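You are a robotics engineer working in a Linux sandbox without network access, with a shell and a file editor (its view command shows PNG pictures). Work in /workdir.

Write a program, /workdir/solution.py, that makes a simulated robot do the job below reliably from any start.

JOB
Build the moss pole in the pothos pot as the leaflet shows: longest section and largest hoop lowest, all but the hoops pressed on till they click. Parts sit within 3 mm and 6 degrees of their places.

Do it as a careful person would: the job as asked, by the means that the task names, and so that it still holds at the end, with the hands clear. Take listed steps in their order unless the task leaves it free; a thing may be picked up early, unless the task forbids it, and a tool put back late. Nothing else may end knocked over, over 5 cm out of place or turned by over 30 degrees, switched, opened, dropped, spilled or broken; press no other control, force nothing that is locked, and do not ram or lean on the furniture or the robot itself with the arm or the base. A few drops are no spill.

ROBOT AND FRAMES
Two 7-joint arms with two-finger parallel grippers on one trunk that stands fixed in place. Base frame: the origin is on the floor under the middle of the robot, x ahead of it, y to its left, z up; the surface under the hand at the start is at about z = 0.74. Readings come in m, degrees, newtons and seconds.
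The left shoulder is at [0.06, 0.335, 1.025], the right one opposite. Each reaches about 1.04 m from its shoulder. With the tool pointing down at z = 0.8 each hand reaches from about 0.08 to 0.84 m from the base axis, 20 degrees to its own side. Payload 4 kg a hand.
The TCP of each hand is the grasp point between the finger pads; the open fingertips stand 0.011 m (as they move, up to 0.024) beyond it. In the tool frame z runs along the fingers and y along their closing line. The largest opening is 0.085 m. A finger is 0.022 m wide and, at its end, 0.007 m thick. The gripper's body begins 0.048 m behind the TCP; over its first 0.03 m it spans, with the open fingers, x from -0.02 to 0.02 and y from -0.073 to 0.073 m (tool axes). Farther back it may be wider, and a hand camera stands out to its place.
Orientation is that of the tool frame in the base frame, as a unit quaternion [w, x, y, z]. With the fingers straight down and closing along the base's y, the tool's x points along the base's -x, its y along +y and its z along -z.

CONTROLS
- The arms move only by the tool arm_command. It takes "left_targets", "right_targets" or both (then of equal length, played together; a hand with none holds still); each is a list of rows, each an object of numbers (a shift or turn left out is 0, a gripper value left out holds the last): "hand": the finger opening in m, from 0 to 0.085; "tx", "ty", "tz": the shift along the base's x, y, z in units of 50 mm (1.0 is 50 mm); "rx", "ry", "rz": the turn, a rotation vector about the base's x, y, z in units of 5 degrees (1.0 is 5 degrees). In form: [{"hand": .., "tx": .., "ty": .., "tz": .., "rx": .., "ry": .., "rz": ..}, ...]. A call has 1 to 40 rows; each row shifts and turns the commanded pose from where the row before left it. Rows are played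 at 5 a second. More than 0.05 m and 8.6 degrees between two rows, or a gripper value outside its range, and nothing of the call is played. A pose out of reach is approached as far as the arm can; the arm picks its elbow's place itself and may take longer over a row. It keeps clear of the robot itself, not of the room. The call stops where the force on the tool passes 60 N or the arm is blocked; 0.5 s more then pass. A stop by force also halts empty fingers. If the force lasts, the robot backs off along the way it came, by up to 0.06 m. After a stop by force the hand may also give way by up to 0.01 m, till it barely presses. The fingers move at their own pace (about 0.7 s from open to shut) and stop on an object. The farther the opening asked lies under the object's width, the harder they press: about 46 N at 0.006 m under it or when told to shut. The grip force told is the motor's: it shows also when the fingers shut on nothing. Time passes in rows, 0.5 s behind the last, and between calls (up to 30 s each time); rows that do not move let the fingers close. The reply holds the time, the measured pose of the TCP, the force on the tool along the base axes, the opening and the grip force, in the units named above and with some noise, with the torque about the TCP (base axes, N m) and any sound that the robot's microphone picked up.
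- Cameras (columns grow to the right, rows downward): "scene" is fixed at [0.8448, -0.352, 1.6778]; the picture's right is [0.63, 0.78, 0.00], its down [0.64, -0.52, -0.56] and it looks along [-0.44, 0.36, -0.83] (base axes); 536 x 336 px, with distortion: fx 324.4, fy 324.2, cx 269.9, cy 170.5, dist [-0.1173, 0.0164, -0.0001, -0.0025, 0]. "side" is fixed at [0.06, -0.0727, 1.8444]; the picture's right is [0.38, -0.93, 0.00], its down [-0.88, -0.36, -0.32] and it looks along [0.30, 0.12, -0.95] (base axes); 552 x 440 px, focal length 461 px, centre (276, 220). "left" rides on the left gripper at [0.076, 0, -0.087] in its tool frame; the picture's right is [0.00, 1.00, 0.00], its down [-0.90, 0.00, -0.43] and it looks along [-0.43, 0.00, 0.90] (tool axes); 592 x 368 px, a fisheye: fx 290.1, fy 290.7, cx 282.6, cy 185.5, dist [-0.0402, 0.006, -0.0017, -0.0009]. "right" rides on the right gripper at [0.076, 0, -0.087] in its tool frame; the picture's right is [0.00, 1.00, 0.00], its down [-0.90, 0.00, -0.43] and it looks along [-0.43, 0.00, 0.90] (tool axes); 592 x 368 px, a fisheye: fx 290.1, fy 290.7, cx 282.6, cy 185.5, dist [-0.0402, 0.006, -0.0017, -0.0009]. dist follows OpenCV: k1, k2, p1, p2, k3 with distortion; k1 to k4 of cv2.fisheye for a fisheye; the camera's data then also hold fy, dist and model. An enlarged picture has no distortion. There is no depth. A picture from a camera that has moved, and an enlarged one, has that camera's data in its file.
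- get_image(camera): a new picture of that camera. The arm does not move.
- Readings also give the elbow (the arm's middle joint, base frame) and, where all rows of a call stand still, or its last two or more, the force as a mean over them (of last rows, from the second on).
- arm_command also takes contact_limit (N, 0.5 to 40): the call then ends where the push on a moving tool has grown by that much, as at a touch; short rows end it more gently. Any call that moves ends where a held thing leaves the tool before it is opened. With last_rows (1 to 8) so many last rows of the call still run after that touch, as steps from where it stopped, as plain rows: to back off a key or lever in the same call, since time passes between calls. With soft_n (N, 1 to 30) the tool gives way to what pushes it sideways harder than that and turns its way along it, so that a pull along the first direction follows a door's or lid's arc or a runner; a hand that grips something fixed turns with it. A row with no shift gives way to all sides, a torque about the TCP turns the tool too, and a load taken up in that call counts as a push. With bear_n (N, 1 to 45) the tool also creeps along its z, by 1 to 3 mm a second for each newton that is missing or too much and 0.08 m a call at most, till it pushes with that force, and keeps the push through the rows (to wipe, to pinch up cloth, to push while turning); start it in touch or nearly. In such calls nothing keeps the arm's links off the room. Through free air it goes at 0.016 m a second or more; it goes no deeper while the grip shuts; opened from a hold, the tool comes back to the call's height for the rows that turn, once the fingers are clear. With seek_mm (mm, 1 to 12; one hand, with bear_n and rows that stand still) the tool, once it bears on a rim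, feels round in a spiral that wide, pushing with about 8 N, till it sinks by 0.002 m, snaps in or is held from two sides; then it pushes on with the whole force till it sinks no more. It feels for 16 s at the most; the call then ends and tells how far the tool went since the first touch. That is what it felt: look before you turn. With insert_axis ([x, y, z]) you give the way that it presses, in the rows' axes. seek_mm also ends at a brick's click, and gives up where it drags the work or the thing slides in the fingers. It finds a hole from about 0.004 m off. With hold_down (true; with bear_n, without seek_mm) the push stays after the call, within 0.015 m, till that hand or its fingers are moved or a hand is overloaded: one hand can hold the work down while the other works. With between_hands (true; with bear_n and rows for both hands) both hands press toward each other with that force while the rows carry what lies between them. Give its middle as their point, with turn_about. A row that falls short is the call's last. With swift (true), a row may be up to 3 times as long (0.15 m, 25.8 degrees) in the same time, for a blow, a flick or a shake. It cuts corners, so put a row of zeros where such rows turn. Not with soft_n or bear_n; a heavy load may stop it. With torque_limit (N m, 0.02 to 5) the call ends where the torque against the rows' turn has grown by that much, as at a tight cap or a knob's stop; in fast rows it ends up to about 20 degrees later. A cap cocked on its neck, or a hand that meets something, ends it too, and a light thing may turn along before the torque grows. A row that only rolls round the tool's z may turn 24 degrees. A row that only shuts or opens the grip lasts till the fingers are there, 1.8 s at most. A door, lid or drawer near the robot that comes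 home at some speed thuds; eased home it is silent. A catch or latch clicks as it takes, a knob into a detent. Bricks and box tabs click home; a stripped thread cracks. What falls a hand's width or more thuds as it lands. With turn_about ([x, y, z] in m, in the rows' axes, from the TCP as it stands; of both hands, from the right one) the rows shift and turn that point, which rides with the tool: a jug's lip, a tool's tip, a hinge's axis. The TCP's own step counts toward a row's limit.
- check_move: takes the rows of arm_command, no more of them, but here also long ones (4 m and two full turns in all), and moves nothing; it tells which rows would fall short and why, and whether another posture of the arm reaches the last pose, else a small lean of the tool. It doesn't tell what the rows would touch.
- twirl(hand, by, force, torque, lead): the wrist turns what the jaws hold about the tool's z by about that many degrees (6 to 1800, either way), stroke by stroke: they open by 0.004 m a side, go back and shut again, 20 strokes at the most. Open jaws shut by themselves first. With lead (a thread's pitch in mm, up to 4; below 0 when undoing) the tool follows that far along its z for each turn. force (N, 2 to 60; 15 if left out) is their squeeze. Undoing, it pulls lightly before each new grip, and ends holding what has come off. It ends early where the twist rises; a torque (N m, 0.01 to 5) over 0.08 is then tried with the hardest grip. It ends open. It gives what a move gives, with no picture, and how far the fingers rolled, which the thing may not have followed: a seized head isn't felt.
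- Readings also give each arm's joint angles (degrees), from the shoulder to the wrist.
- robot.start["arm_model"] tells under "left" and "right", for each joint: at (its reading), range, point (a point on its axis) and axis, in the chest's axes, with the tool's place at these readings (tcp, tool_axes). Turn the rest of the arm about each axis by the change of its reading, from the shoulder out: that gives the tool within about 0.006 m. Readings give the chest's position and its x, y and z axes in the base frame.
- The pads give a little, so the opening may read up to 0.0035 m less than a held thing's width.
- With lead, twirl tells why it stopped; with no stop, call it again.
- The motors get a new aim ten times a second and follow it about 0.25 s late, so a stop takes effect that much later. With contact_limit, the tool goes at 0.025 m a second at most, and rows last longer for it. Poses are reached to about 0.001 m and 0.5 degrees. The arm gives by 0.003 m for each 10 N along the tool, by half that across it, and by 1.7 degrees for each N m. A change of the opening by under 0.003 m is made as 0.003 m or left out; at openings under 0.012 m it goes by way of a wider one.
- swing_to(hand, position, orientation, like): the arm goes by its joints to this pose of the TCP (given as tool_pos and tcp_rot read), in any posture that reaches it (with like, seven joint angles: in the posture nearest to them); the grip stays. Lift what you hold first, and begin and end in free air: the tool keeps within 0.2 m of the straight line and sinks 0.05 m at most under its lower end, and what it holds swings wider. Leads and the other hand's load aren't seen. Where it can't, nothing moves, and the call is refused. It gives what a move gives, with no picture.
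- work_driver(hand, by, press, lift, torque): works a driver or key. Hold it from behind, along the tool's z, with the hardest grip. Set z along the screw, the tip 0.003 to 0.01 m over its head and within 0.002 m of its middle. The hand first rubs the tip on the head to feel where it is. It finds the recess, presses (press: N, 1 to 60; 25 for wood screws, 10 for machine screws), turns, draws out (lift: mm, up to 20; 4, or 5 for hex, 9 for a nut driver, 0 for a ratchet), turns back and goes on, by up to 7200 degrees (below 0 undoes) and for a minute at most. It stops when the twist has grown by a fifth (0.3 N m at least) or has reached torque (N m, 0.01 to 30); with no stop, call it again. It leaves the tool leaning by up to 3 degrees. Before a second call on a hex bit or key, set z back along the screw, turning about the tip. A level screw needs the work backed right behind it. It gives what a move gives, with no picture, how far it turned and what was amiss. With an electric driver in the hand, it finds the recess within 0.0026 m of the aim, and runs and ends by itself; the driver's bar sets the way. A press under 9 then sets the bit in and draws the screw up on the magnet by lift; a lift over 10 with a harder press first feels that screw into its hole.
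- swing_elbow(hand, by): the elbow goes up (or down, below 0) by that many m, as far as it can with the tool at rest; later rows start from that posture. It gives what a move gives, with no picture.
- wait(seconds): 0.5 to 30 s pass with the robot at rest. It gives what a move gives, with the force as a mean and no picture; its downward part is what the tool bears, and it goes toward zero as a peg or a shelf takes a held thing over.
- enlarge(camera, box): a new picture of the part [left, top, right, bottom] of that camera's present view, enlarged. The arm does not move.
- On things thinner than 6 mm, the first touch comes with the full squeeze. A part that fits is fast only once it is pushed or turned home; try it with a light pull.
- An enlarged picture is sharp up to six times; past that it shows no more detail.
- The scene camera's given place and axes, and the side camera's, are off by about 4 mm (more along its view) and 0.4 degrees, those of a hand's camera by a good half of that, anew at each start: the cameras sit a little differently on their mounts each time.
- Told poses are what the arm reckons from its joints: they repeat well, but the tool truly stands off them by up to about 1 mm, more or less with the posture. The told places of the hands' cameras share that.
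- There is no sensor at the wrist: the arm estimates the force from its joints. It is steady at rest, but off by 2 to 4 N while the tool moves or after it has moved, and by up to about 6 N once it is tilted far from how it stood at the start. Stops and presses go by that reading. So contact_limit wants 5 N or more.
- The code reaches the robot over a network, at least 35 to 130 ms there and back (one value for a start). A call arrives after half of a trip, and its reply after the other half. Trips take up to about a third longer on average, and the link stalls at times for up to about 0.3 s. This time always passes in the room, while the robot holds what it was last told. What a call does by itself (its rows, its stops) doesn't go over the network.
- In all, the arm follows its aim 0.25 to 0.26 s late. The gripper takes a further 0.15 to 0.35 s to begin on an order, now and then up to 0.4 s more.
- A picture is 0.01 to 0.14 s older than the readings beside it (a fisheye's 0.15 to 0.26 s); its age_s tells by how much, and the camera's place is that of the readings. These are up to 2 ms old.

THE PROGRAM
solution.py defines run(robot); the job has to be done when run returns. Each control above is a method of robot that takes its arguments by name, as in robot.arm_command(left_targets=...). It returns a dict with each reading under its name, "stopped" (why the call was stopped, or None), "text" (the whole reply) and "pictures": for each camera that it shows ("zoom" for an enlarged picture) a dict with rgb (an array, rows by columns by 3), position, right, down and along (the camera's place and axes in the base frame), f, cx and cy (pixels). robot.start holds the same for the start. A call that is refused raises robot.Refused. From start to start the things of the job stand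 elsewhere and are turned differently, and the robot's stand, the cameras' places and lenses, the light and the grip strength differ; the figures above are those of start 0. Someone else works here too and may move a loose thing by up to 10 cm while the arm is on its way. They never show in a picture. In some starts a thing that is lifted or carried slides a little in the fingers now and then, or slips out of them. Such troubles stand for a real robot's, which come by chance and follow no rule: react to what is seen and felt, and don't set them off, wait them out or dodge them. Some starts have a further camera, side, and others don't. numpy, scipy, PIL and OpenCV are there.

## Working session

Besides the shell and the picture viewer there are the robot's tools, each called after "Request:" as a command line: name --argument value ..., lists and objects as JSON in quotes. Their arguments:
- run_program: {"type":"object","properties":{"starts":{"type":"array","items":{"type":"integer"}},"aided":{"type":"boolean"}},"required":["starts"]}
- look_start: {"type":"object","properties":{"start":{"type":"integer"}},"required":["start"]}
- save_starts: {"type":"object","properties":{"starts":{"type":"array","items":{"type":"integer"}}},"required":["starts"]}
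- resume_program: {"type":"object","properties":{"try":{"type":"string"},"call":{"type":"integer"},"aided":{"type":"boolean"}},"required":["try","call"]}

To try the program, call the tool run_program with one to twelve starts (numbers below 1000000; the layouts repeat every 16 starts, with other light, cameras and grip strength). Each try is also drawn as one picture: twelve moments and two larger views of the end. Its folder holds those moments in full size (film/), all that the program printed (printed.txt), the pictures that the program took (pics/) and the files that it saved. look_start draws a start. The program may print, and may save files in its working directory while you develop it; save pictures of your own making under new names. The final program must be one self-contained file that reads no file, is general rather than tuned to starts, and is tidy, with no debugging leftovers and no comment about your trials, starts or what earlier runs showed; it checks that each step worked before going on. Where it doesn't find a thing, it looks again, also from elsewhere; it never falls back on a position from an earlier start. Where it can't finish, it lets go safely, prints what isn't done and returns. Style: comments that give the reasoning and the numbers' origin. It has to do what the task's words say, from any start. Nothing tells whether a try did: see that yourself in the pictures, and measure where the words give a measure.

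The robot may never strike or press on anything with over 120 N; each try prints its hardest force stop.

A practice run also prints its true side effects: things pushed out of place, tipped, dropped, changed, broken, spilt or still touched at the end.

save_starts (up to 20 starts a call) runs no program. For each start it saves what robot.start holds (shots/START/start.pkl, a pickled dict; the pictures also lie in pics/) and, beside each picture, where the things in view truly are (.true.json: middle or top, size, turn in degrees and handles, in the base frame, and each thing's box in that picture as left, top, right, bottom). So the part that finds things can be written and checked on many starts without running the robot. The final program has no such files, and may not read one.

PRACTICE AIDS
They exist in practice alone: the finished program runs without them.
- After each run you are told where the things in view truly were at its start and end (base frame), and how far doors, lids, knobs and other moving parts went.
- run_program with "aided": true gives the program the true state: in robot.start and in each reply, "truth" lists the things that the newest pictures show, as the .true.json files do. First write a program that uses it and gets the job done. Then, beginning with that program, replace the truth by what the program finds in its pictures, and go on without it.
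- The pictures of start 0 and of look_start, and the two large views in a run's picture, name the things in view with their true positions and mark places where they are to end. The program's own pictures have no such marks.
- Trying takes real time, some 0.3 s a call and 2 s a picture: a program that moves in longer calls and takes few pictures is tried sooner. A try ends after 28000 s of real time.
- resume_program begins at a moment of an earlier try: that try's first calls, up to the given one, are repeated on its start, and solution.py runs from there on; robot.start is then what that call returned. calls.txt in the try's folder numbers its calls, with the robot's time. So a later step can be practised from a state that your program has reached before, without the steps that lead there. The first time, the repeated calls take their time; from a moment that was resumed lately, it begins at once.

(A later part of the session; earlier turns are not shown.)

Request:
run_program --starts '[0,3,4,5,11,15]' --aided true

```text
start 0: the program ran to its end; ended at 143 s after 98 calls; force stops 0; side effects: none; picture: runs/012_start0/film.png
truly, at the start (base frame, m): potted pothos middle [0.342, 0.034, 0.815], turned 5.0 degrees; large hoop middle [0.479, -0.208, 0.756], turned -93.0 degrees; medium hoop middle [0.472, -0.346, 0.756], turned -93.0 degrees; small hoop middle [0.319, -0.163, 0.756], turned -127.0 degrees; black stake middle [0.533, 0.449, 0.763], turned -15.0 degrees; long coir section middle [0.451, 0.391, 0.772], turned 144.0 degrees; medium coir section middle [0.385, 0.443, 0.772], turned 29.0 degrees; short coir section middle [0.367, 0.256, 0.772], turned -83.0 degrees; white drip cup middle [0.345, -0.34, 0.775], turned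 -119.0 degrees; yellow lid middle [0.236, -0.271, 0.754], turned 155.0 degrees; right pole parts board middle [0.406, -0.265, 0.744], turned -93.0 degrees; left pole parts board middle [0.378, 0.348, 0.768], turned -93.0 degrees; pole leaflet middle [0.721, -0.022, 0.873], turned -97.0 degrees
truly, at the end (base frame, m): potted pothos middle [0.342, 0.034, 0.815], turned 5.0 degrees; large hoop middle [0.479, -0.208, 0.756], turned -93.0 degrees; medium hoop middle [0.472, -0.346, 0.756], turned -93.0 degrees; small hoop middle [0.319, -0.163, 0.756], turned -127.0 degrees; black stake middle [0.533, 0.449, 0.763], turned -15.0 degrees; long coir section middle [0.451, 0.391, 0.772], turned 144.0 degrees; medium coir section middle [0.385, 0.443, 0.772], turned 29.0 degrees; short coir section middle [0.367, 0.256, 0.772], turned -83.0 degrees; white drip cup middle [0.345, -0.34, 0.775], turned -119.0 degrees; yellow lid middle [0.236, -0.271, 0.754], turned 155.0 degrees; right pole parts board middle [0.406, -0.265, 0.744], turned -93.0 degrees; left pole parts board middle [0.378, 0.348, 0.768], turned -93.0 degrees; green tape gun middle [0.396, 0.698, 0.769], turned 4.0 degrees
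truly, parts that move: brown carton right wall turns from 90 (shut) to 0 (open) degrees: 2 at the start, 2 to 2 on the way, 2 at the end
go [-0.  7.  0. 97.  0. 51.  0.] [1.8, 6.9, 2.4, 96.7, -0.6, 51.1, 0.7] None
go [ 23.  11.  -0.  92.  12.  54. -28.] [21.3, 10.9, -1.9, 92.0, 12.7, 53.9, -28.5] None
go [-22.  -0.   0.  93.   0.  87.  22.] [-38.1, 0.3, -15.3, 92.6, 0.0, 86.9, 22.7] None
go [ 6. -3. -0. 96. -0. 87. -6.] [6.1, -2.9, 0.2, 95.7, 0.2, 87.4, -5.6] None
go [ 46.  -7.   0. 117.  -0.  44.   0.] [43.7, -6.7, -2.0, 116.9, -0.8, 44.6, 0.9] None
go [-22.  -0.   0.  93.   0.  87.  22.] [-15.9, -0.2, 6.9, 93.1, 0.0, 87.0, 23.1] None
go [-14.   7.   0. 113.  -0.  34.   0.] [-11.1, 7.3, 3.9, 113.3, -1.9, 34.2, 2.3] None
go [-22.  -0.   0.  93.   0.  87.  22.] [-8.4, -0.5, 14.2, 93.5, 0.2, 86.9, 22.3] None
go [ 15.   8.   0. 110.  29.  61. -96.] [16.6, 8.5, 1.7, 110.3, 28.9, 60.6, -95.1] None
go [   9.    2.    0.  117.   29.   62. -100.] [13.0, 2.4, 4.1, 117.2, 28.9, 61.7, -99.5] None
go [  45.   -1.    0.  121.   29.   63. -103.] [28.0, -0.5, -16.4, 120.3, 28.8, 62.5, -102.1] None
go [-22.  -0.   0.  93.   0.  87.  22.] [-10.0, -0.4, 12.3, 93.3, 0.4, 87.0, 22.1] None
go [ 16.   1.  -0. 122.  -0.  31.   0.] [10.8, 1.4, -5.3, 121.7, 0.1, 31.6, -0.1] None
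go [ 6. -3. -0. 96. -0. 87. -6.] [-3.2, -2.9, -8.0, 95.7, -0.6, 87.2, -4.9] None
go [  1.  -1.  -0. 124. -30.  60. 105.] [-3.0, -0.4, -3.0, 123.6, -29.9, 60.6, 105.9] None
go [ 6. -3. -0. 96. -0. 87. -6.] [3.6, -3.1, -1.7, 96.0, -0.2, 86.9, -5.4] None
go [  33.   -5.   -0.  124.   28.   65. -105.] [25.9, -4.5, -6.1, 123.1, 27.6, 65.0, -104.0] None
go [  59.   -1.   -0.  125.   19.   75. -140.] [53.0, -1.2, -5.6, 124.5, 19.0, 75.3, -139.6] None

start 3: the program ran to its end; ended at 156 s after 98 calls; force stops 0; side effects: none; picture: runs/012_start3/film.png
truly, at the start (base frame, m): potted pothos middle [0.424, -0.039, 0.815], turned -180.0 degrees; large hoop middle [0.49, -0.24, 0.756], turned 66.0 degrees; medium hoop middle [0.528, -0.413, 0.756], turned 172.0 degrees; small hoop middle [0.303, -0.27, 0.755], turned -77.0 degrees; black stake middle [0.324, 0.21, 0.772], turned 28.0 degrees; long coir section middle [0.454, 0.391, 0.772], turned 116.0 degrees; medium coir section middle [0.517, 0.317, 0.771], turned -36.0 degrees; short coir section middle [0.325, 0.3, 0.771], turned -108.0 degrees; white drip cup middle [0.382, -0.368, 0.775], turned 4.0 degrees; yellow lid middle [0.35, -0.467, 0.756], turned 103.0 degrees; right pole parts board middle [0.469, -0.322, 0.744], turned -88.0 degrees; left pole parts board middle [0.433, 0.24, 0.768], turned -91.0 degrees; pole leaflet middle [0.772, 0.011, 0.873], turned -96.0 degrees
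truly, at the end (base frame, m): potted pothos middle [0.424, -0.039, 0.815], turned -180.0 degrees; large hoop middle [0.49, -0.24, 0.756], turned 66.0 degrees; medium hoop middle [0.528, -0.413, 0.756], turned 172.0 degrees; small hoop middle [0.303, -0.27, 0.755], turned -77.0 degrees; black stake middle [0.324, 0.21, 0.772], turned 28.0 degrees; long coir section middle [0.454, 0.391, 0.772], turned 116.0 degrees; medium coir section middle [0.517, 0.317, 0.771], turned -36.0 degrees; short coir section middle [0.325, 0.3, 0.771], turned -108.0 degrees; white drip cup middle [0.382, -0.368, 0.775], turned 4.0 degrees; yellow lid middle [0.35, -0.467, 0.756], turned 103.0 degrees; right pole parts board middle [0.469, -0.322, 0.744], turned -88.0 degrees; green tape gun middle [0.446, 0.648, 0.769], turned 4.0 degrees; left pole parts board middle [0.433, 0.24, 0.768], turned -91.0 degrees
go [-0.  7.  0. 97.  0. 51.  0.] [-2.0, 7.0, -1.9, 96.6, 0.0, 51.0, 0.2] None
go [ 23.  11.  -0.  92.  12.  54. -28.] [20.0, 11.0, -3.5, 92.1, 13.3, 53.8, -28.9] None
go [-22.  -0.   0.  93.   0.  87.  22.] [-38.4, 0.5, -15.9, 92.5, 0.2, 87.1, 22.7] None
go [ 6. -3. -0. 96. -0. 87. -6.] [13.7, -3.2, 7.4, 96.1, 0.4, 87.1, -6.2] None
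go [ 39.   1.  -0. 110.  -0.  44.   0.] [29.0, 1.5, -9.7, 109.4, 0.3, 43.8, -0.3] None
go [ 6. -3. -0. 96. -0. 87. -6.] [13.4, -3.3, 7.0, 96.2, 0.6, 87.1, -6.2] None
go [  59.   -4.    0.  123.   28.   64. -105.] [56.4, -3.7, -2.3, 123.3, 28.4, 64.3, -105.0] None
go [-22.  -0.   0.  93.   0.  87.  22.] [13.2, -1.1, 35.5, 93.8, 0.6, 87.1, 22.2] None
go [ 15.   9.   0. 110.  29.  61. -96.] [17.6, 8.5, 2.8, 110.2, 28.9, 60.2, -95.1] None
go [  2.   3.   0. 117.   0.  35.  -0.] [-3.8, 2.9, -5.5, 117.0, 0.7, 34.7, -0.5] None
go [  38.    6.    0.  113.   22.   76. -131.] [37.0, 5.9, -0.2, 113.4, 21.8, 76.0, -130.4] None
go [-22.  -0.   0.  93.   0.  87.  22.] [-12.3, -0.3, 10.3, 93.3, 0.2, 87.0, 22.7] None
go [ 12.   2.  -0. 121.   0.  32.  -0.] [15.0, 1.6, 3.9, 121.6, -1.2, 31.4, 1.7] None
go [ 6. -3. -0. 96. -0. 87. -6.] [-2.2, -2.8, -7.2, 95.6, -0.6, 87.2, -4.8] None
go [  47.    5.   -0.  118.   22.   73. -134.] [42.8, 5.6, -3.8, 117.3, 22.0, 73.6, -133.5] None
go [ 6. -3. -0. 96. -0. 87. -6.] [10.6, -3.1, 4.7, 96.0, 0.2, 87.2, -5.9] None
go [  24.   -0.   -0.  119.   29.   63. -101.] [16.5, 0.0, -6.8, 118.8, 28.7, 63.1, -101.0] None
go [   5.    1.   -0.  122.   30.   60. -104.] [10.2, 0.9, 5.1, 122.1, 29.7, 59.8, -103.7] None

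start 4: the program ran to its end; ended at 135 s after 98 calls; force stops 0; side effects: none; picture: runs/012_start4/film.png
truly, at the start (base frame, m): potted pothos middle [0.651, -0.056, 0.815], turned 94.0 degrees; large hoop middle [0.586, -0.264, 0.756], turned -175.0 degrees; medium hoop middle [0.686, -0.437, 0.756], turned -128.0 degrees; small hoop middle [0.408, -0.138, 0.747], turned 53.0 degrees; black stake middle [0.689, 0.107, 0.772], turned -68.0 degrees; long coir section middle [0.597, 0.534, 0.762], turned 90.0 degrees; medium coir section middle [0.602, 0.297, 0.772], turned -50.0 degrees; short coir section middle [0.419, 0.341, 0.772], turned -55.0 degrees; white drip cup middle [0.466, -0.389, 0.775], turned -97.0 degrees; yellow lid middle [0.425, -0.513, 0.756], turned -145.0 degrees; left pole parts board middle [0.55, 0.232, 0.768], turned -91.0 degrees; right pole parts board middle [0.553, -0.374, 0.744], turned -97.0 degrees
truly, at the end (base frame, m): potted pothos middle [0.651, -0.056, 0.815], turned 94.0 degrees; large hoop middle [0.586, -0.264, 0.756], turned -175.0 degrees; medium hoop middle [0.686, -0.437, 0.756], turned -128.0 degrees; small hoop middle [0.408, -0.138, 0.747], turned 53.0 degrees; black stake middle [0.689, 0.107, 0.772], turned -68.0 degrees; long coir section middle [0.597, 0.534, 0.762], turned 90.0 degrees; medium coir section middle [0.602, 0.297, 0.772], turned -50.0 degrees; short coir section middle [0.419, 0.341, 0.772], turned -55.0 degrees; white drip cup middle [0.466, -0.389, 0.775], turned -97.0 degrees; yellow lid middle [0.425, -0.513, 0.756], turned -145.0 degrees; right pole parts board middle [0.553, -0.374, 0.744], turned -97.0 degrees; green tape gun middle [0.546,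 0.598, 0.769], turned 4.0 degrees
truly, parts that move: brown carton right wall turns from 90 (shut) to 0 (open) degrees: 2 at the start, 2 to 2 on the way, 2 at the end; brown carton right bottom flap turns from 90 (shut) to 0 (open) degrees: -0 at the start, -0 to -0 on the way, -0 at the end; brown carton back wall turns from 90 (shut) to 0 (open) degrees: 178 at the start, 178 to 178 on the way, 178 at the end; brown carton back top flap turns from 90 (shut) to 0 (open) degrees: 0 at the start, 0 to 0 on the way, 0 at the end; brown carton right top flap turns from 90 (shut) to 0 (open) degrees: -0 at the start, -0 to -0 on the way, -0 at the end; brown carton back bottom flap turns from 90 (shut) to 0 (open) degrees: 0 at the start, 0 to 0 on the way, 0 at the end
go [-0.  7.  0. 97.  0. 51.  0.] [3.3, 6.8, 4.0, 96.8, -0.8, 51.1, 1.0] None
go [ 23.  11.  -0.  92.  12.  54. -28.] [22.0, 11.0, -1.1, 91.7, 12.5, 54.4, -28.1] None
go [-22.  -0.   0.  93.   0.  87.  22.] [-38.5, 0.5, -16.1, 92.5, 0.4, 87.1, 22.3] None
go [ 6. -3. -0. 96. -0. 87. -6.] [8.9, -3.2, 3.0, 95.9, 0.2, 87.1, -6.0] None
go [25. 26. -0. 78. -0. 51.  0.] [23.9, 25.6, -1.4, 77.5, 0.8, 51.4, -0.4] None
go [ 6. -3. -0. 96. -0. 87. -6.] [8.3, -3.5, 2.4, 96.4, 0.2, 86.8, -5.9] None
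go [20. 29.  0. 80.  0. 46. -0.] [18.4, 29.3, -1.7, 79.6, 1.3, 45.5, -1.1] None
go [-22.  -0.   0.  93.   0.  87.  22.] [-17.9, -0.3, 4.9, 93.4, 0.0, 86.7, 22.9] None
go [-21.  18.   0.  99.   0.  37.   0.] [-18.8, 18.2, 2.7, 99.2, -1.3, 37.3, 1.4] None
go [  3.  14.   0. 104.  -0.  37.   0.] [4.0, 13.8, 0.2, 103.4, 0.8, 37.6, -0.9] None
go [ 25.   4.   0. 115.  29.  61. -99.] [28.4, 4.0, 3.4, 115.6, 29.1, 60.8, -98.8] None
go [-22.  -0.   0.  93.   0.  87.  22.] [-5.7, -0.5, 16.7, 93.4, 0.4, 87.2, 22.4] None
go [  7.  13.  -0. 108.   0.  34.  -0.] [7.8, 13.2, 1.1, 107.5, -0.9, 33.9, 0.9] None
go [ 6. -3. -0. 96. -0. 87. -6.] [-2.9, -3.0, -8.1, 95.7, -0.3, 87.0, -5.0] None
go [  5.  10.  -0. 113. -31.  56.  99.] [2.2, 10.5, -2.5, 113.1, -30.3, 56.4, 98.3] None
go [ 6. -3. -0. 96. -0. 87. -6.] [8.4, -3.2, 2.8, 96.0, 0.0, 87.1, -5.7] None
go [ 15.  10.  -0. 108.  29.  61. -95.] [16.4, 9.8, 1.9, 107.9, 28.6, 60.9, -93.7] None
go [ -3.  11.  -0. 110.  30.  58. -97.] [-3.6, 11.0, -0.3, 110.4, 30.2, 58.1, -96.7] None

start 5: the program ran to its end; ended at 137 s after 98 calls; force stops 0; side effects: none; picture: runs/012_start5/film.png
truly, at the start (base frame, m): potted pothos middle [0.52, 0.048, 0.815], turned -97.0 degrees; large hoop middle [0.623, -0.169, 0.756], turned -74.0 degrees; medium hoop middle [0.645, -0.351, 0.756], turned -89.0 degrees; small hoop middle [0.415, -0.195, 0.756], turned 30.0 degrees; black stake middle [0.416, 0.341, 0.767], turned -41.0 degrees; long coir section middle [0.671, 0.628, 0.762], turned -108.0 degrees; medium coir section middle [0.685, 0.383, 0.772], turned -76.0 degrees; short coir section middle [0.625, 0.309, 0.772], turned -167.0 degrees; white drip cup middle [0.49, -0.3, 0.775], turned -89.0 degrees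; yellow lid middle [0.455, -0.395, 0.756], turned -75.0 degrees; left pole parts board middle [0.555, 0.335, 0.768], turned -90.0 degrees; right pole parts board middle [0.574, -0.274, 0.744], turned -89.0 degrees
truly, at the end (base frame, m): potted pothos middle [0.52, 0.048, 0.815], turned -97.0 degrees; large hoop middle [0.623, -0.169, 0.756], turned -74.0 degrees; medium hoop middle [0.645, -0.351, 0.756], turned -89.0 degrees; small hoop middle [0.415, -0.195, 0.756], turned 30.0 degrees; black stake middle [0.416, 0.341, 0.767], turned -41.0 degrees; long coir section middle [0.671, 0.628, 0.762], turned -108.0 degrees; medium coir section middle [0.685, 0.383, 0.772], turned -76.0 degrees; short coir section middle [0.625, 0.309, 0.772], turned -167.0 degrees; white drip cup middle [0.49, -0.3, 0.775], turned -89.0 degrees; yellow lid middle [0.455, -0.395, 0.756], turned -75.0 degrees; right pole parts board middle [0.574, -0.274, 0.744], turned -89.0 degrees; left pole parts board middle [0.555, 0.335, 0.768], turned -90.0 degrees
truly, parts that move: brown carton right wall turns from 90 (shut) to 0 (open) degrees: 2 at the start, 2 to 2 on the way, 2 at the end; brown carton back top flap turns from 90 (shut) to 0 (open) degrees: 0 at the start, 0 to 0 on the way, 0 at the end; brown carton back wall turns from 90 (shut) to 0 (open) degrees: 178 at the start, 178 to 178 on the way, 178 at the end; brown carton right top flap turns from 90 (shut) to 0 (open) degrees: -0 at the start, -0 to -0 on the way, -0 at the end; brown carton right bottom flap turns from 90 (shut) to 0 (open) degrees: -0 at the start, -0 to -0 on the way, -0 at the end
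go [-0.  7.  0. 97.  0. 51.  0.] [2.2, 6.8, 2.6, 96.8, -0.6, 51.0, 0.9] None
go [ 23.  11.  -0.  92.  12.  54. -28.] [22.6, 11.0, -0.2, 91.9, 12.1, 54.1, -27.8] None
go [-22.  -0.   0.  93.   0.  87.  22.] [-37.8, 0.5, -15.2, 92.5, 0.0, 87.0, 22.5] None
go [ 6. -3. -0. 96. -0. 87. -6.] [6.3, -3.2, 0.5, 96.0, 0.2, 87.1, -6.0] None
go [32. 11.  0. 99.  0. 45. -0.] [30.7, 11.0, -0.8, 98.4, 0.4, 45.2, -0.5] None
go [-22.  -0.   0.  93.   0.  87.  22.] [2.3, -0.9, 24.7, 93.7, 0.4, 86.9, 22.6] None
go [  26.    4.    0.  116.   29.   60. -100.] [28.1, 4.0, 2.8, 116.6, 29.5, 60.2, -99.2] None
go [-22.  -0.   0.  93.   0.  87.  22.] [-6.3, -0.6, 16.2, 93.5, 0.2, 87.0, 22.2] None
go [-26.  31.   0.  78.   0.  45.   0.] [-25.8, 31.6, 0.4, 77.5, -0.2, 45.8, 0.5] None
go [-5. 24.  0. 88.  0. 42. -0.] [-5.4, 24.1, -0.3, 88.1, -0.2, 42.4, 0.4] None
go [  2.  16.   0. 100.   0.  38.  -0.] [2.1, 16.4, 0.0, 99.7, 0.2, 38.4, 0.1] None
go [-22.  -0.   0.  93.   0.  87.  22.] [-5.7, -0.6, 17.1, 93.6, 0.0, 86.8, 22.9] None
go [16. 20. -0. 98. -0. 37.  0.] [14.5, 20.0, -1.5, 97.9, 0.5, 36.7, 0.0] None
go [ 6. -3. -0. 96. -0. 87. -6.] [0.6, -3.0, -4.6, 95.8, -0.4, 87.1, -5.2] None
go [ -5.   8.  -0. 115. -30.  58.  99.] [-7.6, 8.0, -3.0, 114.5, -29.9, 58.0, 99.2] None
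go [ 6. -3. -0. 96. -0. 87. -6.] [3.8, -3.0, -1.6, 95.8, -0.2, 87.3, -5.4] None
go [  4.  -1.  -0. 120.  -0.  36.   0.] [2.8, -1.0, -1.1, 120.1, 0.1, 35.4, 0.1] None
go [ 15.  10.  -0. 112.  30.  58. -97.] [16.9, 10.1, 3.0, 111.4, 29.2, 58.0, -96.3] None

start 11: the program ran to its end; ended at 135 s after 98 calls; force stops 0; side effects: none; picture: runs/012_start11/film.png
truly, at the start (base frame, m): potted pothos middle [0.535, -0.07, 0.815], turned -90.0 degrees; large hoop middle [0.572, -0.255, 0.756], turned 95.0 degrees; medium hoop middle [0.627, -0.464, 0.756], turned 169.0 degrees; small hoop middle [0.356, -0.219, 0.754], turned -54.0 degrees; black stake middle [0.45, 0.052, 0.757], turned -16.0 degrees; long coir section middle [0.595, 0.382, 0.771], turned -49.0 degrees; medium coir section middle [0.509, 0.281, 0.772], turned -174.0 degrees; short coir section middle [0.658, -0.059, 0.763], turned -88.0 degrees; white drip cup middle [0.441, -0.387, 0.775], turned 115.0 degrees; yellow lid middle [0.5, -0.507, 0.756], turned 163.0 degrees; right pole parts board middle [0.505, -0.375, 0.744], turned -90.0 degrees; left pole parts board middle [0.512, 0.235, 0.768], turned -88.0 degrees; pole leaflet middle [0.812, -0.034, 0.873], turned -89.0 degrees
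truly, at the end (base frame, m): potted pothos middle [0.535, -0.07, 0.815], turned -90.0 degrees; large hoop middle [0.572, -0.255, 0.756], turned 95.0 degrees; medium hoop middle [0.627, -0.464, 0.756], turned 169.0 degrees; small hoop middle [0.356, -0.219, 0.754], turned -54.0 degrees; black stake middle [0.45, 0.052, 0.757], turned -16.0 degrees; long coir section middle [0.595, 0.382, 0.771], turned -49.0 degrees; medium coir section middle [0.509, 0.281, 0.772], turned -174.0 degrees; short coir section middle [0.658, -0.059, 0.763], turned -88.0 degrees; white drip cup middle [0.441, -0.387, 0.775], turned 115.0 degrees; yellow lid middle [0.5, -0.507, 0.756], turned 163.0 degrees; left pole parts board middle [0.512, 0.235, 0.768], turned -88.0 degrees; right pole parts board middle [0.505, -0.375, 0.744], turned -90.0 degrees
truly, parts that move: brown carton right wall turns from 90 (shut) to 0 (open) degrees: 2 at the start, 2 to 2 on the way, 2 at the end; brown carton right bottom flap turns from 90 (shut) to 0 (open) degrees: -0 at the start, -0 to -0 on the way, -0 at the end
go [-0.  7.  0. 97.  0. 51.  0.] [-3.3, 6.8, -3.7, 96.9, 0.8, 50.6, -0.6] None
go [ 23.  11.  -0.  92.  12.  54. -28.] [20.5, 10.9, -2.6, 91.9, 12.5, 54.1, -27.9] None
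go [-22.  -0.   0.  93.   0.  87.  22.] [-38.3, 0.5, -15.6, 92.6, 0.1, 86.9, 22.5] None
go [ 6. -3. -0. 96. -0. 87. -6.] [11.7, -3.1, 5.8, 95.9, 0.2, 87.3, -5.9] None
go [29. 11. -0. 98. -0. 45.  0.] [27.5, 11.2, -1.5, 98.3, 0.6, 45.1, -0.4] None
go [ 6. -3. -0. 96. -0. 87. -6.] [11.1, -3.3, 5.4, 96.1, 0.1, 87.2, -6.0] None
go [ 35.   7.   0. 116.  -0.  32.  -0.] [31.8, 6.8, -3.6, 115.4, 0.4, 32.3, -0.3] None
go [-22.  -0.   0.  93.   0.  87.  22.] [10.6, -1.2, 32.6, 93.9, 0.9, 86.9, 22.1] None
go [ -6.  13.   0. 105.  -0.  37.   0.] [-5.5, 13.1, 0.4, 104.5, -0.6, 37.1, 0.9] None
go [  6.   2.   0. 118.   0.  35.  -0.] [7.8, 1.8, 1.9, 117.8, -0.3, 34.7, 0.4] None
go [24. 28. -0. 83.  0. 43.  0.] [23.7, 28.3, -1.1, 82.9, 1.2, 43.3, -0.9] None
go [ 6. -3. -0. 96. -0. 87. -6.] [6.6, -3.1, 0.8, 96.0, 0.2, 87.0, -5.8] None
go [  8.  12.  -0. 110.   0.  33.  -0.] [7.3, 11.7, -0.9, 109.3, 0.1, 33.7, 0.0] None
go [ 6. -3. -0. 96. -0. 87. -6.] [5.8, -3.2, 0.0, 96.0, 0.2, 87.0, -5.8] None
go [  52.    1.   -0.  123.   30.   60. -105.] [27.2, 1.6, -25.1, 122.2, 30.8, 60.0, -105.6] None
go [ 6. -3. -0. 96. -0. 87. -6.] [13.2, -3.1, 6.6, 96.0, 0.7, 87.3, -6.6] None
go [ 16.   7.  -0. 111.  29.  61. -96.] [19.5, 7.0, 3.4, 111.4, 28.7, 61.2, -95.9] None
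go [-22.   6.  -0. 116.  -0.  32.   0.] [-17.9, 6.0, 4.5, 116.6, -1.1, 31.9, 1.1] None

start 15: the program ran to its end; ended at 131 s after 98 calls; force stops 0; side effects: none; picture: runs/012_start15/film.png
truly, at the start (base frame, m): potted pothos middle [0.612, 0.148, 0.815], turned -84.0 degrees; large hoop middle [0.62, -0.092, 0.756], turned -83.0 degrees; medium hoop middle [0.638, -0.229, 0.756], turned -83.0 degrees; small hoop middle [0.435, -0.038, 0.756], turned -86.0 degrees; black stake middle [0.44, 0.417, 0.772], turned 31.0 degrees; long coir section middle [0.514, 0.582, 0.771], turned 4.0 degrees; medium coir section middle [0.486, 0.515, 0.795], turned -92.0 degrees; short coir section middle [0.709, 0.438, 0.771], turned 33.0 degrees; white drip cup middle [0.504, -0.205, 0.775], turned 53.0 degrees; yellow lid middle [0.495, -0.326, 0.755], turned 28.0 degrees; right pole parts board middle [0.559, -0.16, 0.744], turned -83.0 degrees; left pole parts board middle [0.544, 0.453, 0.768], turned -92.0 degrees
truly, at the end (base frame, m): potted pothos middle [0.612, 0.148, 0.815], turned -84.0 degrees; large hoop middle [0.62, -0.092, 0.756], turned -83.0 degrees; medium hoop middle [0.638, -0.229, 0.756], turned -83.0 degrees; small hoop middle [0.435, -0.038, 0.756], turned -86.0 degrees; black stake middle [0.44, 0.417, 0.772], turned 31.0 degrees; long coir section middle [0.514, 0.582, 0.771], turned 4.0 degrees; medium coir section middle [0.486, 0.515, 0.795], turned -92.0 degrees; short coir section middle [0.709, 0.438, 0.771], turned 33.0 degrees; white drip cup middle [0.504, -0.205, 0.775], turned 53.0 degrees; yellow lid middle [0.495, -0.326, 0.755], turned 28.0 degrees; right pole parts board middle [0.559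, -0.16, 0.744], turned -83.0 degrees; left pole parts board middle [0.544, 0.453, 0.768], turned -92.0 degrees
truly, parts that move: brown carton right wall turns from 90 (shut) to 0 (open) degrees: 2 at the start, 2 to 2 on the way, 2 at the end; brown carton right bottom flap turns from 90 (shut) to 0 (open) degrees: -0 at the start, -0 to -0 on the way, -0 at the end
go [-0.  7.  0. 97.  0. 51.  0.] [-0.1, 6.9, 0.2, 96.7, -0.1, 50.9, 0.3] None
go [ 23.  11.  -0.  92.  12.  54. -28.] [24.9, 10.8, 2.4, 92.0, 11.4, 53.9, -27.2] None
go [-22.  -0.   0.  93.   0.  87.  22.] [-38.4, 0.4, -15.8, 92.6, 0.0, 86.9, 22.5] None
go [ 6. -3. -0. 96. -0. 87. -6.] [10.3, -3.2, 4.3, 96.0, 0.2, 87.1, -5.9] None
go [18. 16.  0. 91.  0. 47. -0.] [17.0, 16.4, -1.7, 91.2, 1.0, 47.1, -0.8] None
go [-22.  -0.   0.  93.   0.  87.  22.] [-4.6, -0.7, 18.1, 93.6, 0.2, 86.8, 22.7] None
go [ 12.   8.   0. 111.  29.  61. -96.] [12.8, 7.6, 1.7, 111.2, 28.8, 60.5, -95.3] None
go [-22.  -0.   0.  93.   0.  87.  22.] [-11.8, -0.5, 11.0, 93.4, -0.1, 86.9, 22.7] None
go [-29.  11.   0. 108.  -0.  36.   0.] [-27.4, 10.8, 2.3, 107.5, -1.3, 36.6, 1.3] None
go [-23.   2.   0. 113.  -0.  40.   0.] [-16.8, 1.8, 7.1, 113.1, -0.5, 39.6, 0.7] None
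go [-9. 28.  0. 82. -0. 45.  0.] [-9.5, 28.3, 0.2, 81.3, -0.2, 45.2, 0.0] None
go [-22.  -0.   0.  93.   0.  87.  22.] [-15.3, -0.3, 7.3, 93.3, 0.2, 87.0, 22.5] None
go [23. 23. -0. 94.  0. 38. -0.] [21.8, 22.9, -1.3, 93.2, 0.5, 38.7, -0.2] None
go [ 6. -3. -0. 96. -0. 87. -6.] [4.6, -3.0, -0.8, 95.8, -0.1, 87.2, -5.4] None
go [ 38.   6.  -0. 116.  -0.  32.  -0.] [32.5, 6.5, -5.7, 116.3, 1.3, 31.7, -1.0] None
go [ 6. -3. -0. 96. -0. 87. -6.] [8.7, -3.4, 3.0, 96.2, 0.1, 86.9, -5.6] None
go [ 16.   3.  -0. 116.  -0.  36.   0.] [13.3, 3.0, -2.3, 115.8, 0.2, 35.7, 0.0] None
go [  1.   1.  -0. 122.   0.  31.  -0.] [-6.7, 1.3, -7.1, 122.0, 0.1, 31.3, 0.3] None
```

```bash
cd /workdir; ls; cat base.py; cat kin.py; cat hlp.py; cat exp5.py; cat mont.py; cat last.sh
```

```text
base.py
exp1.py
exp2.py
exp3.py
exp4.py
exp5.py
hlp.py
kin.py
last.sh
lst.py
mont.py
pics
runs
shots
solution.py
start0
v
import numpy as np, cv2, pickle
from scipy.spatial.transform import Rotation as Rot
def pose(r,h):
    q=r[h+'_tcp_rot']; return np.array(r[h+'_tool_pos'],float), Rot.from_quat([q[1],q[2],q[3],q[0]]).as_matrix()
def frame(z,x):
    z=np.array(z,float);z/=np.linalg.norm(z);x=np.array(x,float);x-=z*(x@z);x/=np.linalg.norm(x)
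    return np.column_stack([x,np.cross(z,x),z])
def down(deg): return frame([0,0,-1],[np.cos(np.radians(deg)),np.sin(np.radians(deg)),0])
def project(c,P):
    d=np.atleast_2d(P)-c['position']; x,y,z=d@c['right'],d@c['down'],d@c['along']
    if c.get('model')=='fisheye':
        r=np.hypot(x,y)+1e-12;t=np.arctan2(r,z);k=c['dist'];td=t*(1+k[0]*t**2+k[1]*t**4+k[2]*t**6+k[3]*t**8)
        return np.stack([c['f']*td*x/r+c['cx'],c['fy']*td*y/r+c['cy']],-1)
    return np.stack([c['f']*x/z+c['cx'],c.get('fy',c['f'])*y/z+c['cy']],-1)
CAMP=np.array([0.076,0,-0.087]);CAMR=np.array([[0,1,0],[-0.903,0,-0.43],[-0.43,0,0.903]])
class Bot:
    def __init__(s,robot): s.robot=robot;s.r=robot.start;s.log=[];s.c0=robot.start['pictures']
    def call(s,name,**k):
        r=getattr(s.robot,name)(**k)
        if 'left_tool_pos' in r: s.r=r
        s.log.append((name,k,r)); return r
    def rows(s,h,p,R=None,grip=None,step=0.04,ang=7.):
        p0,R0=pose(s.r,h); R=R0 if R is None else R
        d=np.array(p)-p0; w=np.degrees(Rot.from_matrix(R@R0.T).as_rotvec())
        n=int(max(np.ceil(np.linalg.norm(d)/step),np.ceil(np.linalg.norm(w)/ang),1))
        row=dict(zip(('tx','ty','tz','rx','ry','rz'),map(float,list(d/n/0.05)+list(w/n/5))))
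        if grip is not None: row['hand']=grip
        return [row]*n
    def move(s,h,p,R=None,grip=None,step=0.04,ang=7.,**k):
        rows=s.rows(h,p,R,grip,step,ang)
        for i in range(0,len(rows),40):
            r=s.call('arm_command',**{h+'_targets':rows[i:i+40]},**k)
            if r['stopped']: print('STOP',r['stopped']);break
        return r
    def grip(s,h,w): return s.call('arm_command',**{h+'_targets':[{'hand':w}]})
    def swing(s,h,p,R,**k):
        q=Rot.from_matrix(R).as_quat()
        return s.call('swing_to',hand=h,position=[float(v) for v in p],orientation=[float(q[i]) for i in(3,0,1,2)],**k)
    def cam(s,h):
        p,R=pose(s.r,h);c=dict(s.c0[h]);c['position']=p+R@CAMP
        c['right'],c['down'],c['along']=CAMR@R.T;return c
    def zoom(s,h,P,rad):
        c=s.cam(h);u,v=project(c,P)[0];k=c['f']*rad/np.linalg.norm(P-c['position']);H,W=s.c0[h]['rgb'].shape[:2]
        b=[int(max(0,u-k*W/H)),int(max(0,v-k)),int(min(W,u+k*W/H)),int(min(H,v+k))]
        return s.call('enlarge',camera=h,box=b)['pictures']['zoom']
    def lookfrom(s,h,P,dirn,dist,xh):
        # camera looks along dirn at P from dist
        C=frame(dirn,xh); Ct=frame(CAMR[2],-CAMR[1]); R=C@Ct.T
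        return np.array(P)-C[:,2]*dist-R@CAMP,R
    def save(s): pickle.dump((s.robot.start,s.log),open('log.pkl','wb'))
def rz(a): c,s=np.cos(a),np.sin(a);return np.array([[c,-s,0],[s,c,0],[0,0,1.]])
def ry(a): c,s=np.cos(a),np.sin(a);return np.array([[c,0,s],[0,1.,0],[-s,0,c]])
class Kin:
    def __init__(s,start,h):
        sg=1 if h=='left' else -1
        s.S=np.array([0.06,0.33*sg,1.0247]);s.sign=np.array([-sg,1,sg,1,sg,1,sg]);s.L=(0.4208,0.3143,0.3093);s.Z=np.diag([-1.,-1,1])
    def ik(s,p,R):
        L1,L2,L3=s.L;d=p-L3*R[:,2]-s.S;n=np.linalg.norm(d);c=(n*n-L1*L1-L2*L2)/(2*L1*L2)
        if abs(c)>1:return []
        a4=np.arccos(c);a1=np.arctan2(d[1],d[0]);a2=np.arccos(d[2]/n)-np.arctan2(L2*np.sin(a4),L1+L2*c)
        M=(rz(a1)@ry(a2+a4)).T@R@s.Z;out=[]
        for g in(1,-1):
            out.append(np.degrees([a1,a2,0,a4,np.arctan2(g*M[1,2],g*M[0,2]),g*np.arccos(M[2,2]),np.arctan2(g*M[2,1],-g*M[2,0])])*s.sign)
        return out
np.set_printoptions(precision=4,suppress=True,linewidth=170)
UP=np.array([0,0,1.])
def unit(v): v=np.array(v,float);return v/np.linalg.norm(v)
def ext(w): return 0.011+0.057*(np.sqrt(1-((w-0.011)/0.114)**2)-0.76)
class B2(Bot):
    def __init__(s,robot):
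        super().__init__(robot); s.K={h:Kin(robot.start if 'arm_model' in robot.start else pickle.load(open('/workdir/shots/0/start.pkl','rb')),h) for h in('left','right')}
        if 'left' not in robot.start['pictures'] or 'right' not in robot.start['pictures']: s.c0=pickle.load(open('/workdir/shots/0/start.pkl','rb'))['pictures']
    def rep(s,tag,h,names=()):
        r=s.r;print(tag,r['t'],r[h+'_tool_pos'],'F',r[h+'_force'],'w',r[h+'_width'],r[h+'_gripper_force'],r['stopped'] or '',[l for l in r['text'].split('\n') if not l.startswith(('left_','right_','chest','t:','left joints','right joints','truth'))])
        if names:
            r=s.call('get_image',camera='side');print('    ',[(t['name'],t['centre'],t['tilt']) for t in r['truth'] if any(n in t['name'] for n in names)])
    def go(s,h,p,R):
        qs=[q for q in s.K[h].ik(np.array(p),R) if (np.abs(q)<[175,126,175,145,175,117,175]).all()]
        q=min(qs,key=lambda q:abs(q[4]))
        r=s.swing(h,p,R,like=[float(v) for v in q]);print('go',q.round(),r[h+'_joint angles'],r['stopped'])
def tilted(theta,head,camup=True):
    # tool leaning by theta, wrist toward heading head
    t=np.radians(theta);d=np.array([np.cos(np.radians(head)),np.sin(np.radians(head)),0])
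    z=-UP*np.cos(t)-d*np.sin(t);x=UP*np.sin(t)-d*np.cos(t)
    return frame(z,x if camup else -x)
def dz(b,h,d,n=1,**k): return b.call('arm_command',**{h+'_targets':[{'tz':d/0.05/n}]*n},**k)
def press(b,h,S,ztop,name,R=None):
    R=down(0) if R is None else R
    p=np.array([S[0],S[1],ztop])-R[:,2]*0.0244
    b.go(h,p+UP*0.1,R);b.move(h,p+UP*0.015,R,0.0);b.move(h,p+UP*0.008,R);b.rep('over',h)
    dz(b,h,-0.02,4,contact_limit=6);b.rep('touch',h)
    for k in range(12):
        r=dz(b,h,-0.0015);b.rep('step',h)
        if r[h+'_force'][2]>48 or r['stopped']:break
    b.rep('pressed',h,[name,'pothos']);dz(b,h,0.12,4);b.rep('up',h,[name,'pothos'])
def toltest(b,h,p2,R2,z0,depth,offs,name):
    for o in offs:
        o=np.array([o[0],o[1],0])*0.001
        b.move(h,p2+UP*z0+o,R2);b.move(h,p2+UP*z0+o,R2);f0=np.array(b.r[h+'_force']);p0=pose(b.r,h)[0]
        r=dz(b,h,-depth,8,contact_limit=8);p1=pose(r,h)[0]
        print('off',o[:2]*1e3,'start',(p0-p2)*1e3,'end',(p1-p2)*1e3,'dF',np.array(r[h+'_force'])-f0,bool(r['stopped']),r.get('heard',''),[(t['centre'],t['tilt']) for t in r['truth'] if name in t['name'] or 'pothos' in t['name']])
        dz(b,h,(p2[2]+z0-p1[2]),3)
def run(robot):
    b=B2(robot); data=[]; T={t['name']:t for t in robot.start['truth']}
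    def keep(tag,h,r):
        c=dict(list(r['pictures'].values())[0]);c['rgb']=cv2.imencode('.png',c['rgb'])[1]
        for t in r['truth']:T[t['name']]=t
        data.append((tag,h,c,pose(b.r,h),b.r[h+'_width'],r['truth']))
    def ok(h,p,R): return [q for q in b.K[h].ik(p,R) if (np.abs(q)<[170,120,175,140,100,110,165]).all()]
    try:
        C={'left':np.array([0.47,0.33,1.2]),'right':np.array([0.47,-0.18,1.2])}
        for k in range(6):
            o=0.11*np.array([np.cos(k*np.pi/3),np.sin(k*np.pi/3),0]);rows={}
            for h in C:
                p,R=b.lookfrom(h,C[h]+o,[0,0,-1],0,[1,0,0])
                if k==0:b.go(h,p,R)
                else: rows[h+'_targets']=b.rows(h,p,R,step=0.04)
            if k:
                n=max(map(len,rows.values()));b.call('arm_command',**{a:v+[{'tx':0}]*(n-len(v)) for a,v in rows.items()})
            for h in C: keep('survey',h,b.call('get_image',camera=h))
        park={'left':[0.35,0.45,1.12],'right':[0.35,-0.3,1.12]}
        for h in C:b.go(h,park[h],down(0))
        for name in ['potted pothos','black stake','long coir section','medium coir section','short coir section','large hoop','small hoop','white drip cup','yellow lid']:
            P=np.array(T[name]['centre']);h='left' if P[1]>0 else 'right'
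            H=P[2]+0.27;az=np.arctan2(P[1]-b.K[h].S[1],P[0]-0.06)
            for dy in(0,1,-1,1.6,-1.6,2.4,-2.4):
                x=np.array([np.cos(az+dy),np.sin(az+dy),0]);y=np.cross(UP,x)
                ps=[b.lookfrom(h,np.array([P[0],P[1],H])+o,[0,0,-1],0,x) for o in(0*x,-0.06*x+0.05*y,-0.06*x-0.05*y)]
                if all(ok(h,*p) for p in ps) and (h=='left' or ps[0][0][1]-0.31*ps[0][1][1,2]>min(-0.36,P[1])):break
            else: print('no look',name);continue
            try: b.go(h,ps[0][0]+UP*0.08,ps[0][1])
            except Exception as e: print(name,e);continue
            for p,R in ps:
                b.move(h,p,R);b.zoom(h,P,0.15 if 'pot' in name else 0.10);keep(name,h,b.log[-1][2])
            b.move(h,p+UP*0.1,R)
            if 'pot' in name or 'short' in name or 'stake' in name or 'hoop' in name: b.go(h,park[h],down(0))
    finally: pickle.dump((data,T),open('data.pkl','wb'))
import cv2,numpy as np,sys
def mont(files,cols,out,scale=1.0,labels=None):
    ims=[cv2.imread(f) if isinstance(f,str) else f for f in files]
    ims=[cv2.resize(i,None,fx=scale,fy=scale,interpolation=cv2.INTER_AREA if scale<1 else cv2.INTER_CUBIC) for i in ims]
    h=max(i.shape[0] for i in ims);w=max(i.shape[1] for i in ims)
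    rows=(len(ims)+cols-1)//cols
    M=np.zeros((rows*h,cols*w,3),np.uint8)
    for k,i in enumerate(ims):
        if labels: cv2.putText(i,str(labels[k]),(4,16),0,0.55,(0,0,255),2)
        M[k//cols*h:k//cols*h+i.shape[0],k%cols*w:k%cols*w+i.shape[1]]=i
    cv2.imwrite(out,M)
if __name__=='__main__':
    out=sys.argv[1];cols=int(sys.argv[2]);sc=float(sys.argv[3]);fs=sys.argv[4:]
    mont(fs,cols,out,sc,[f.split('/')[-1][:-4] if 'shots' not in f else f.split('/')[1] for f in fs])
ls -d /workdir/runs/* | tail -${1:-1}
```

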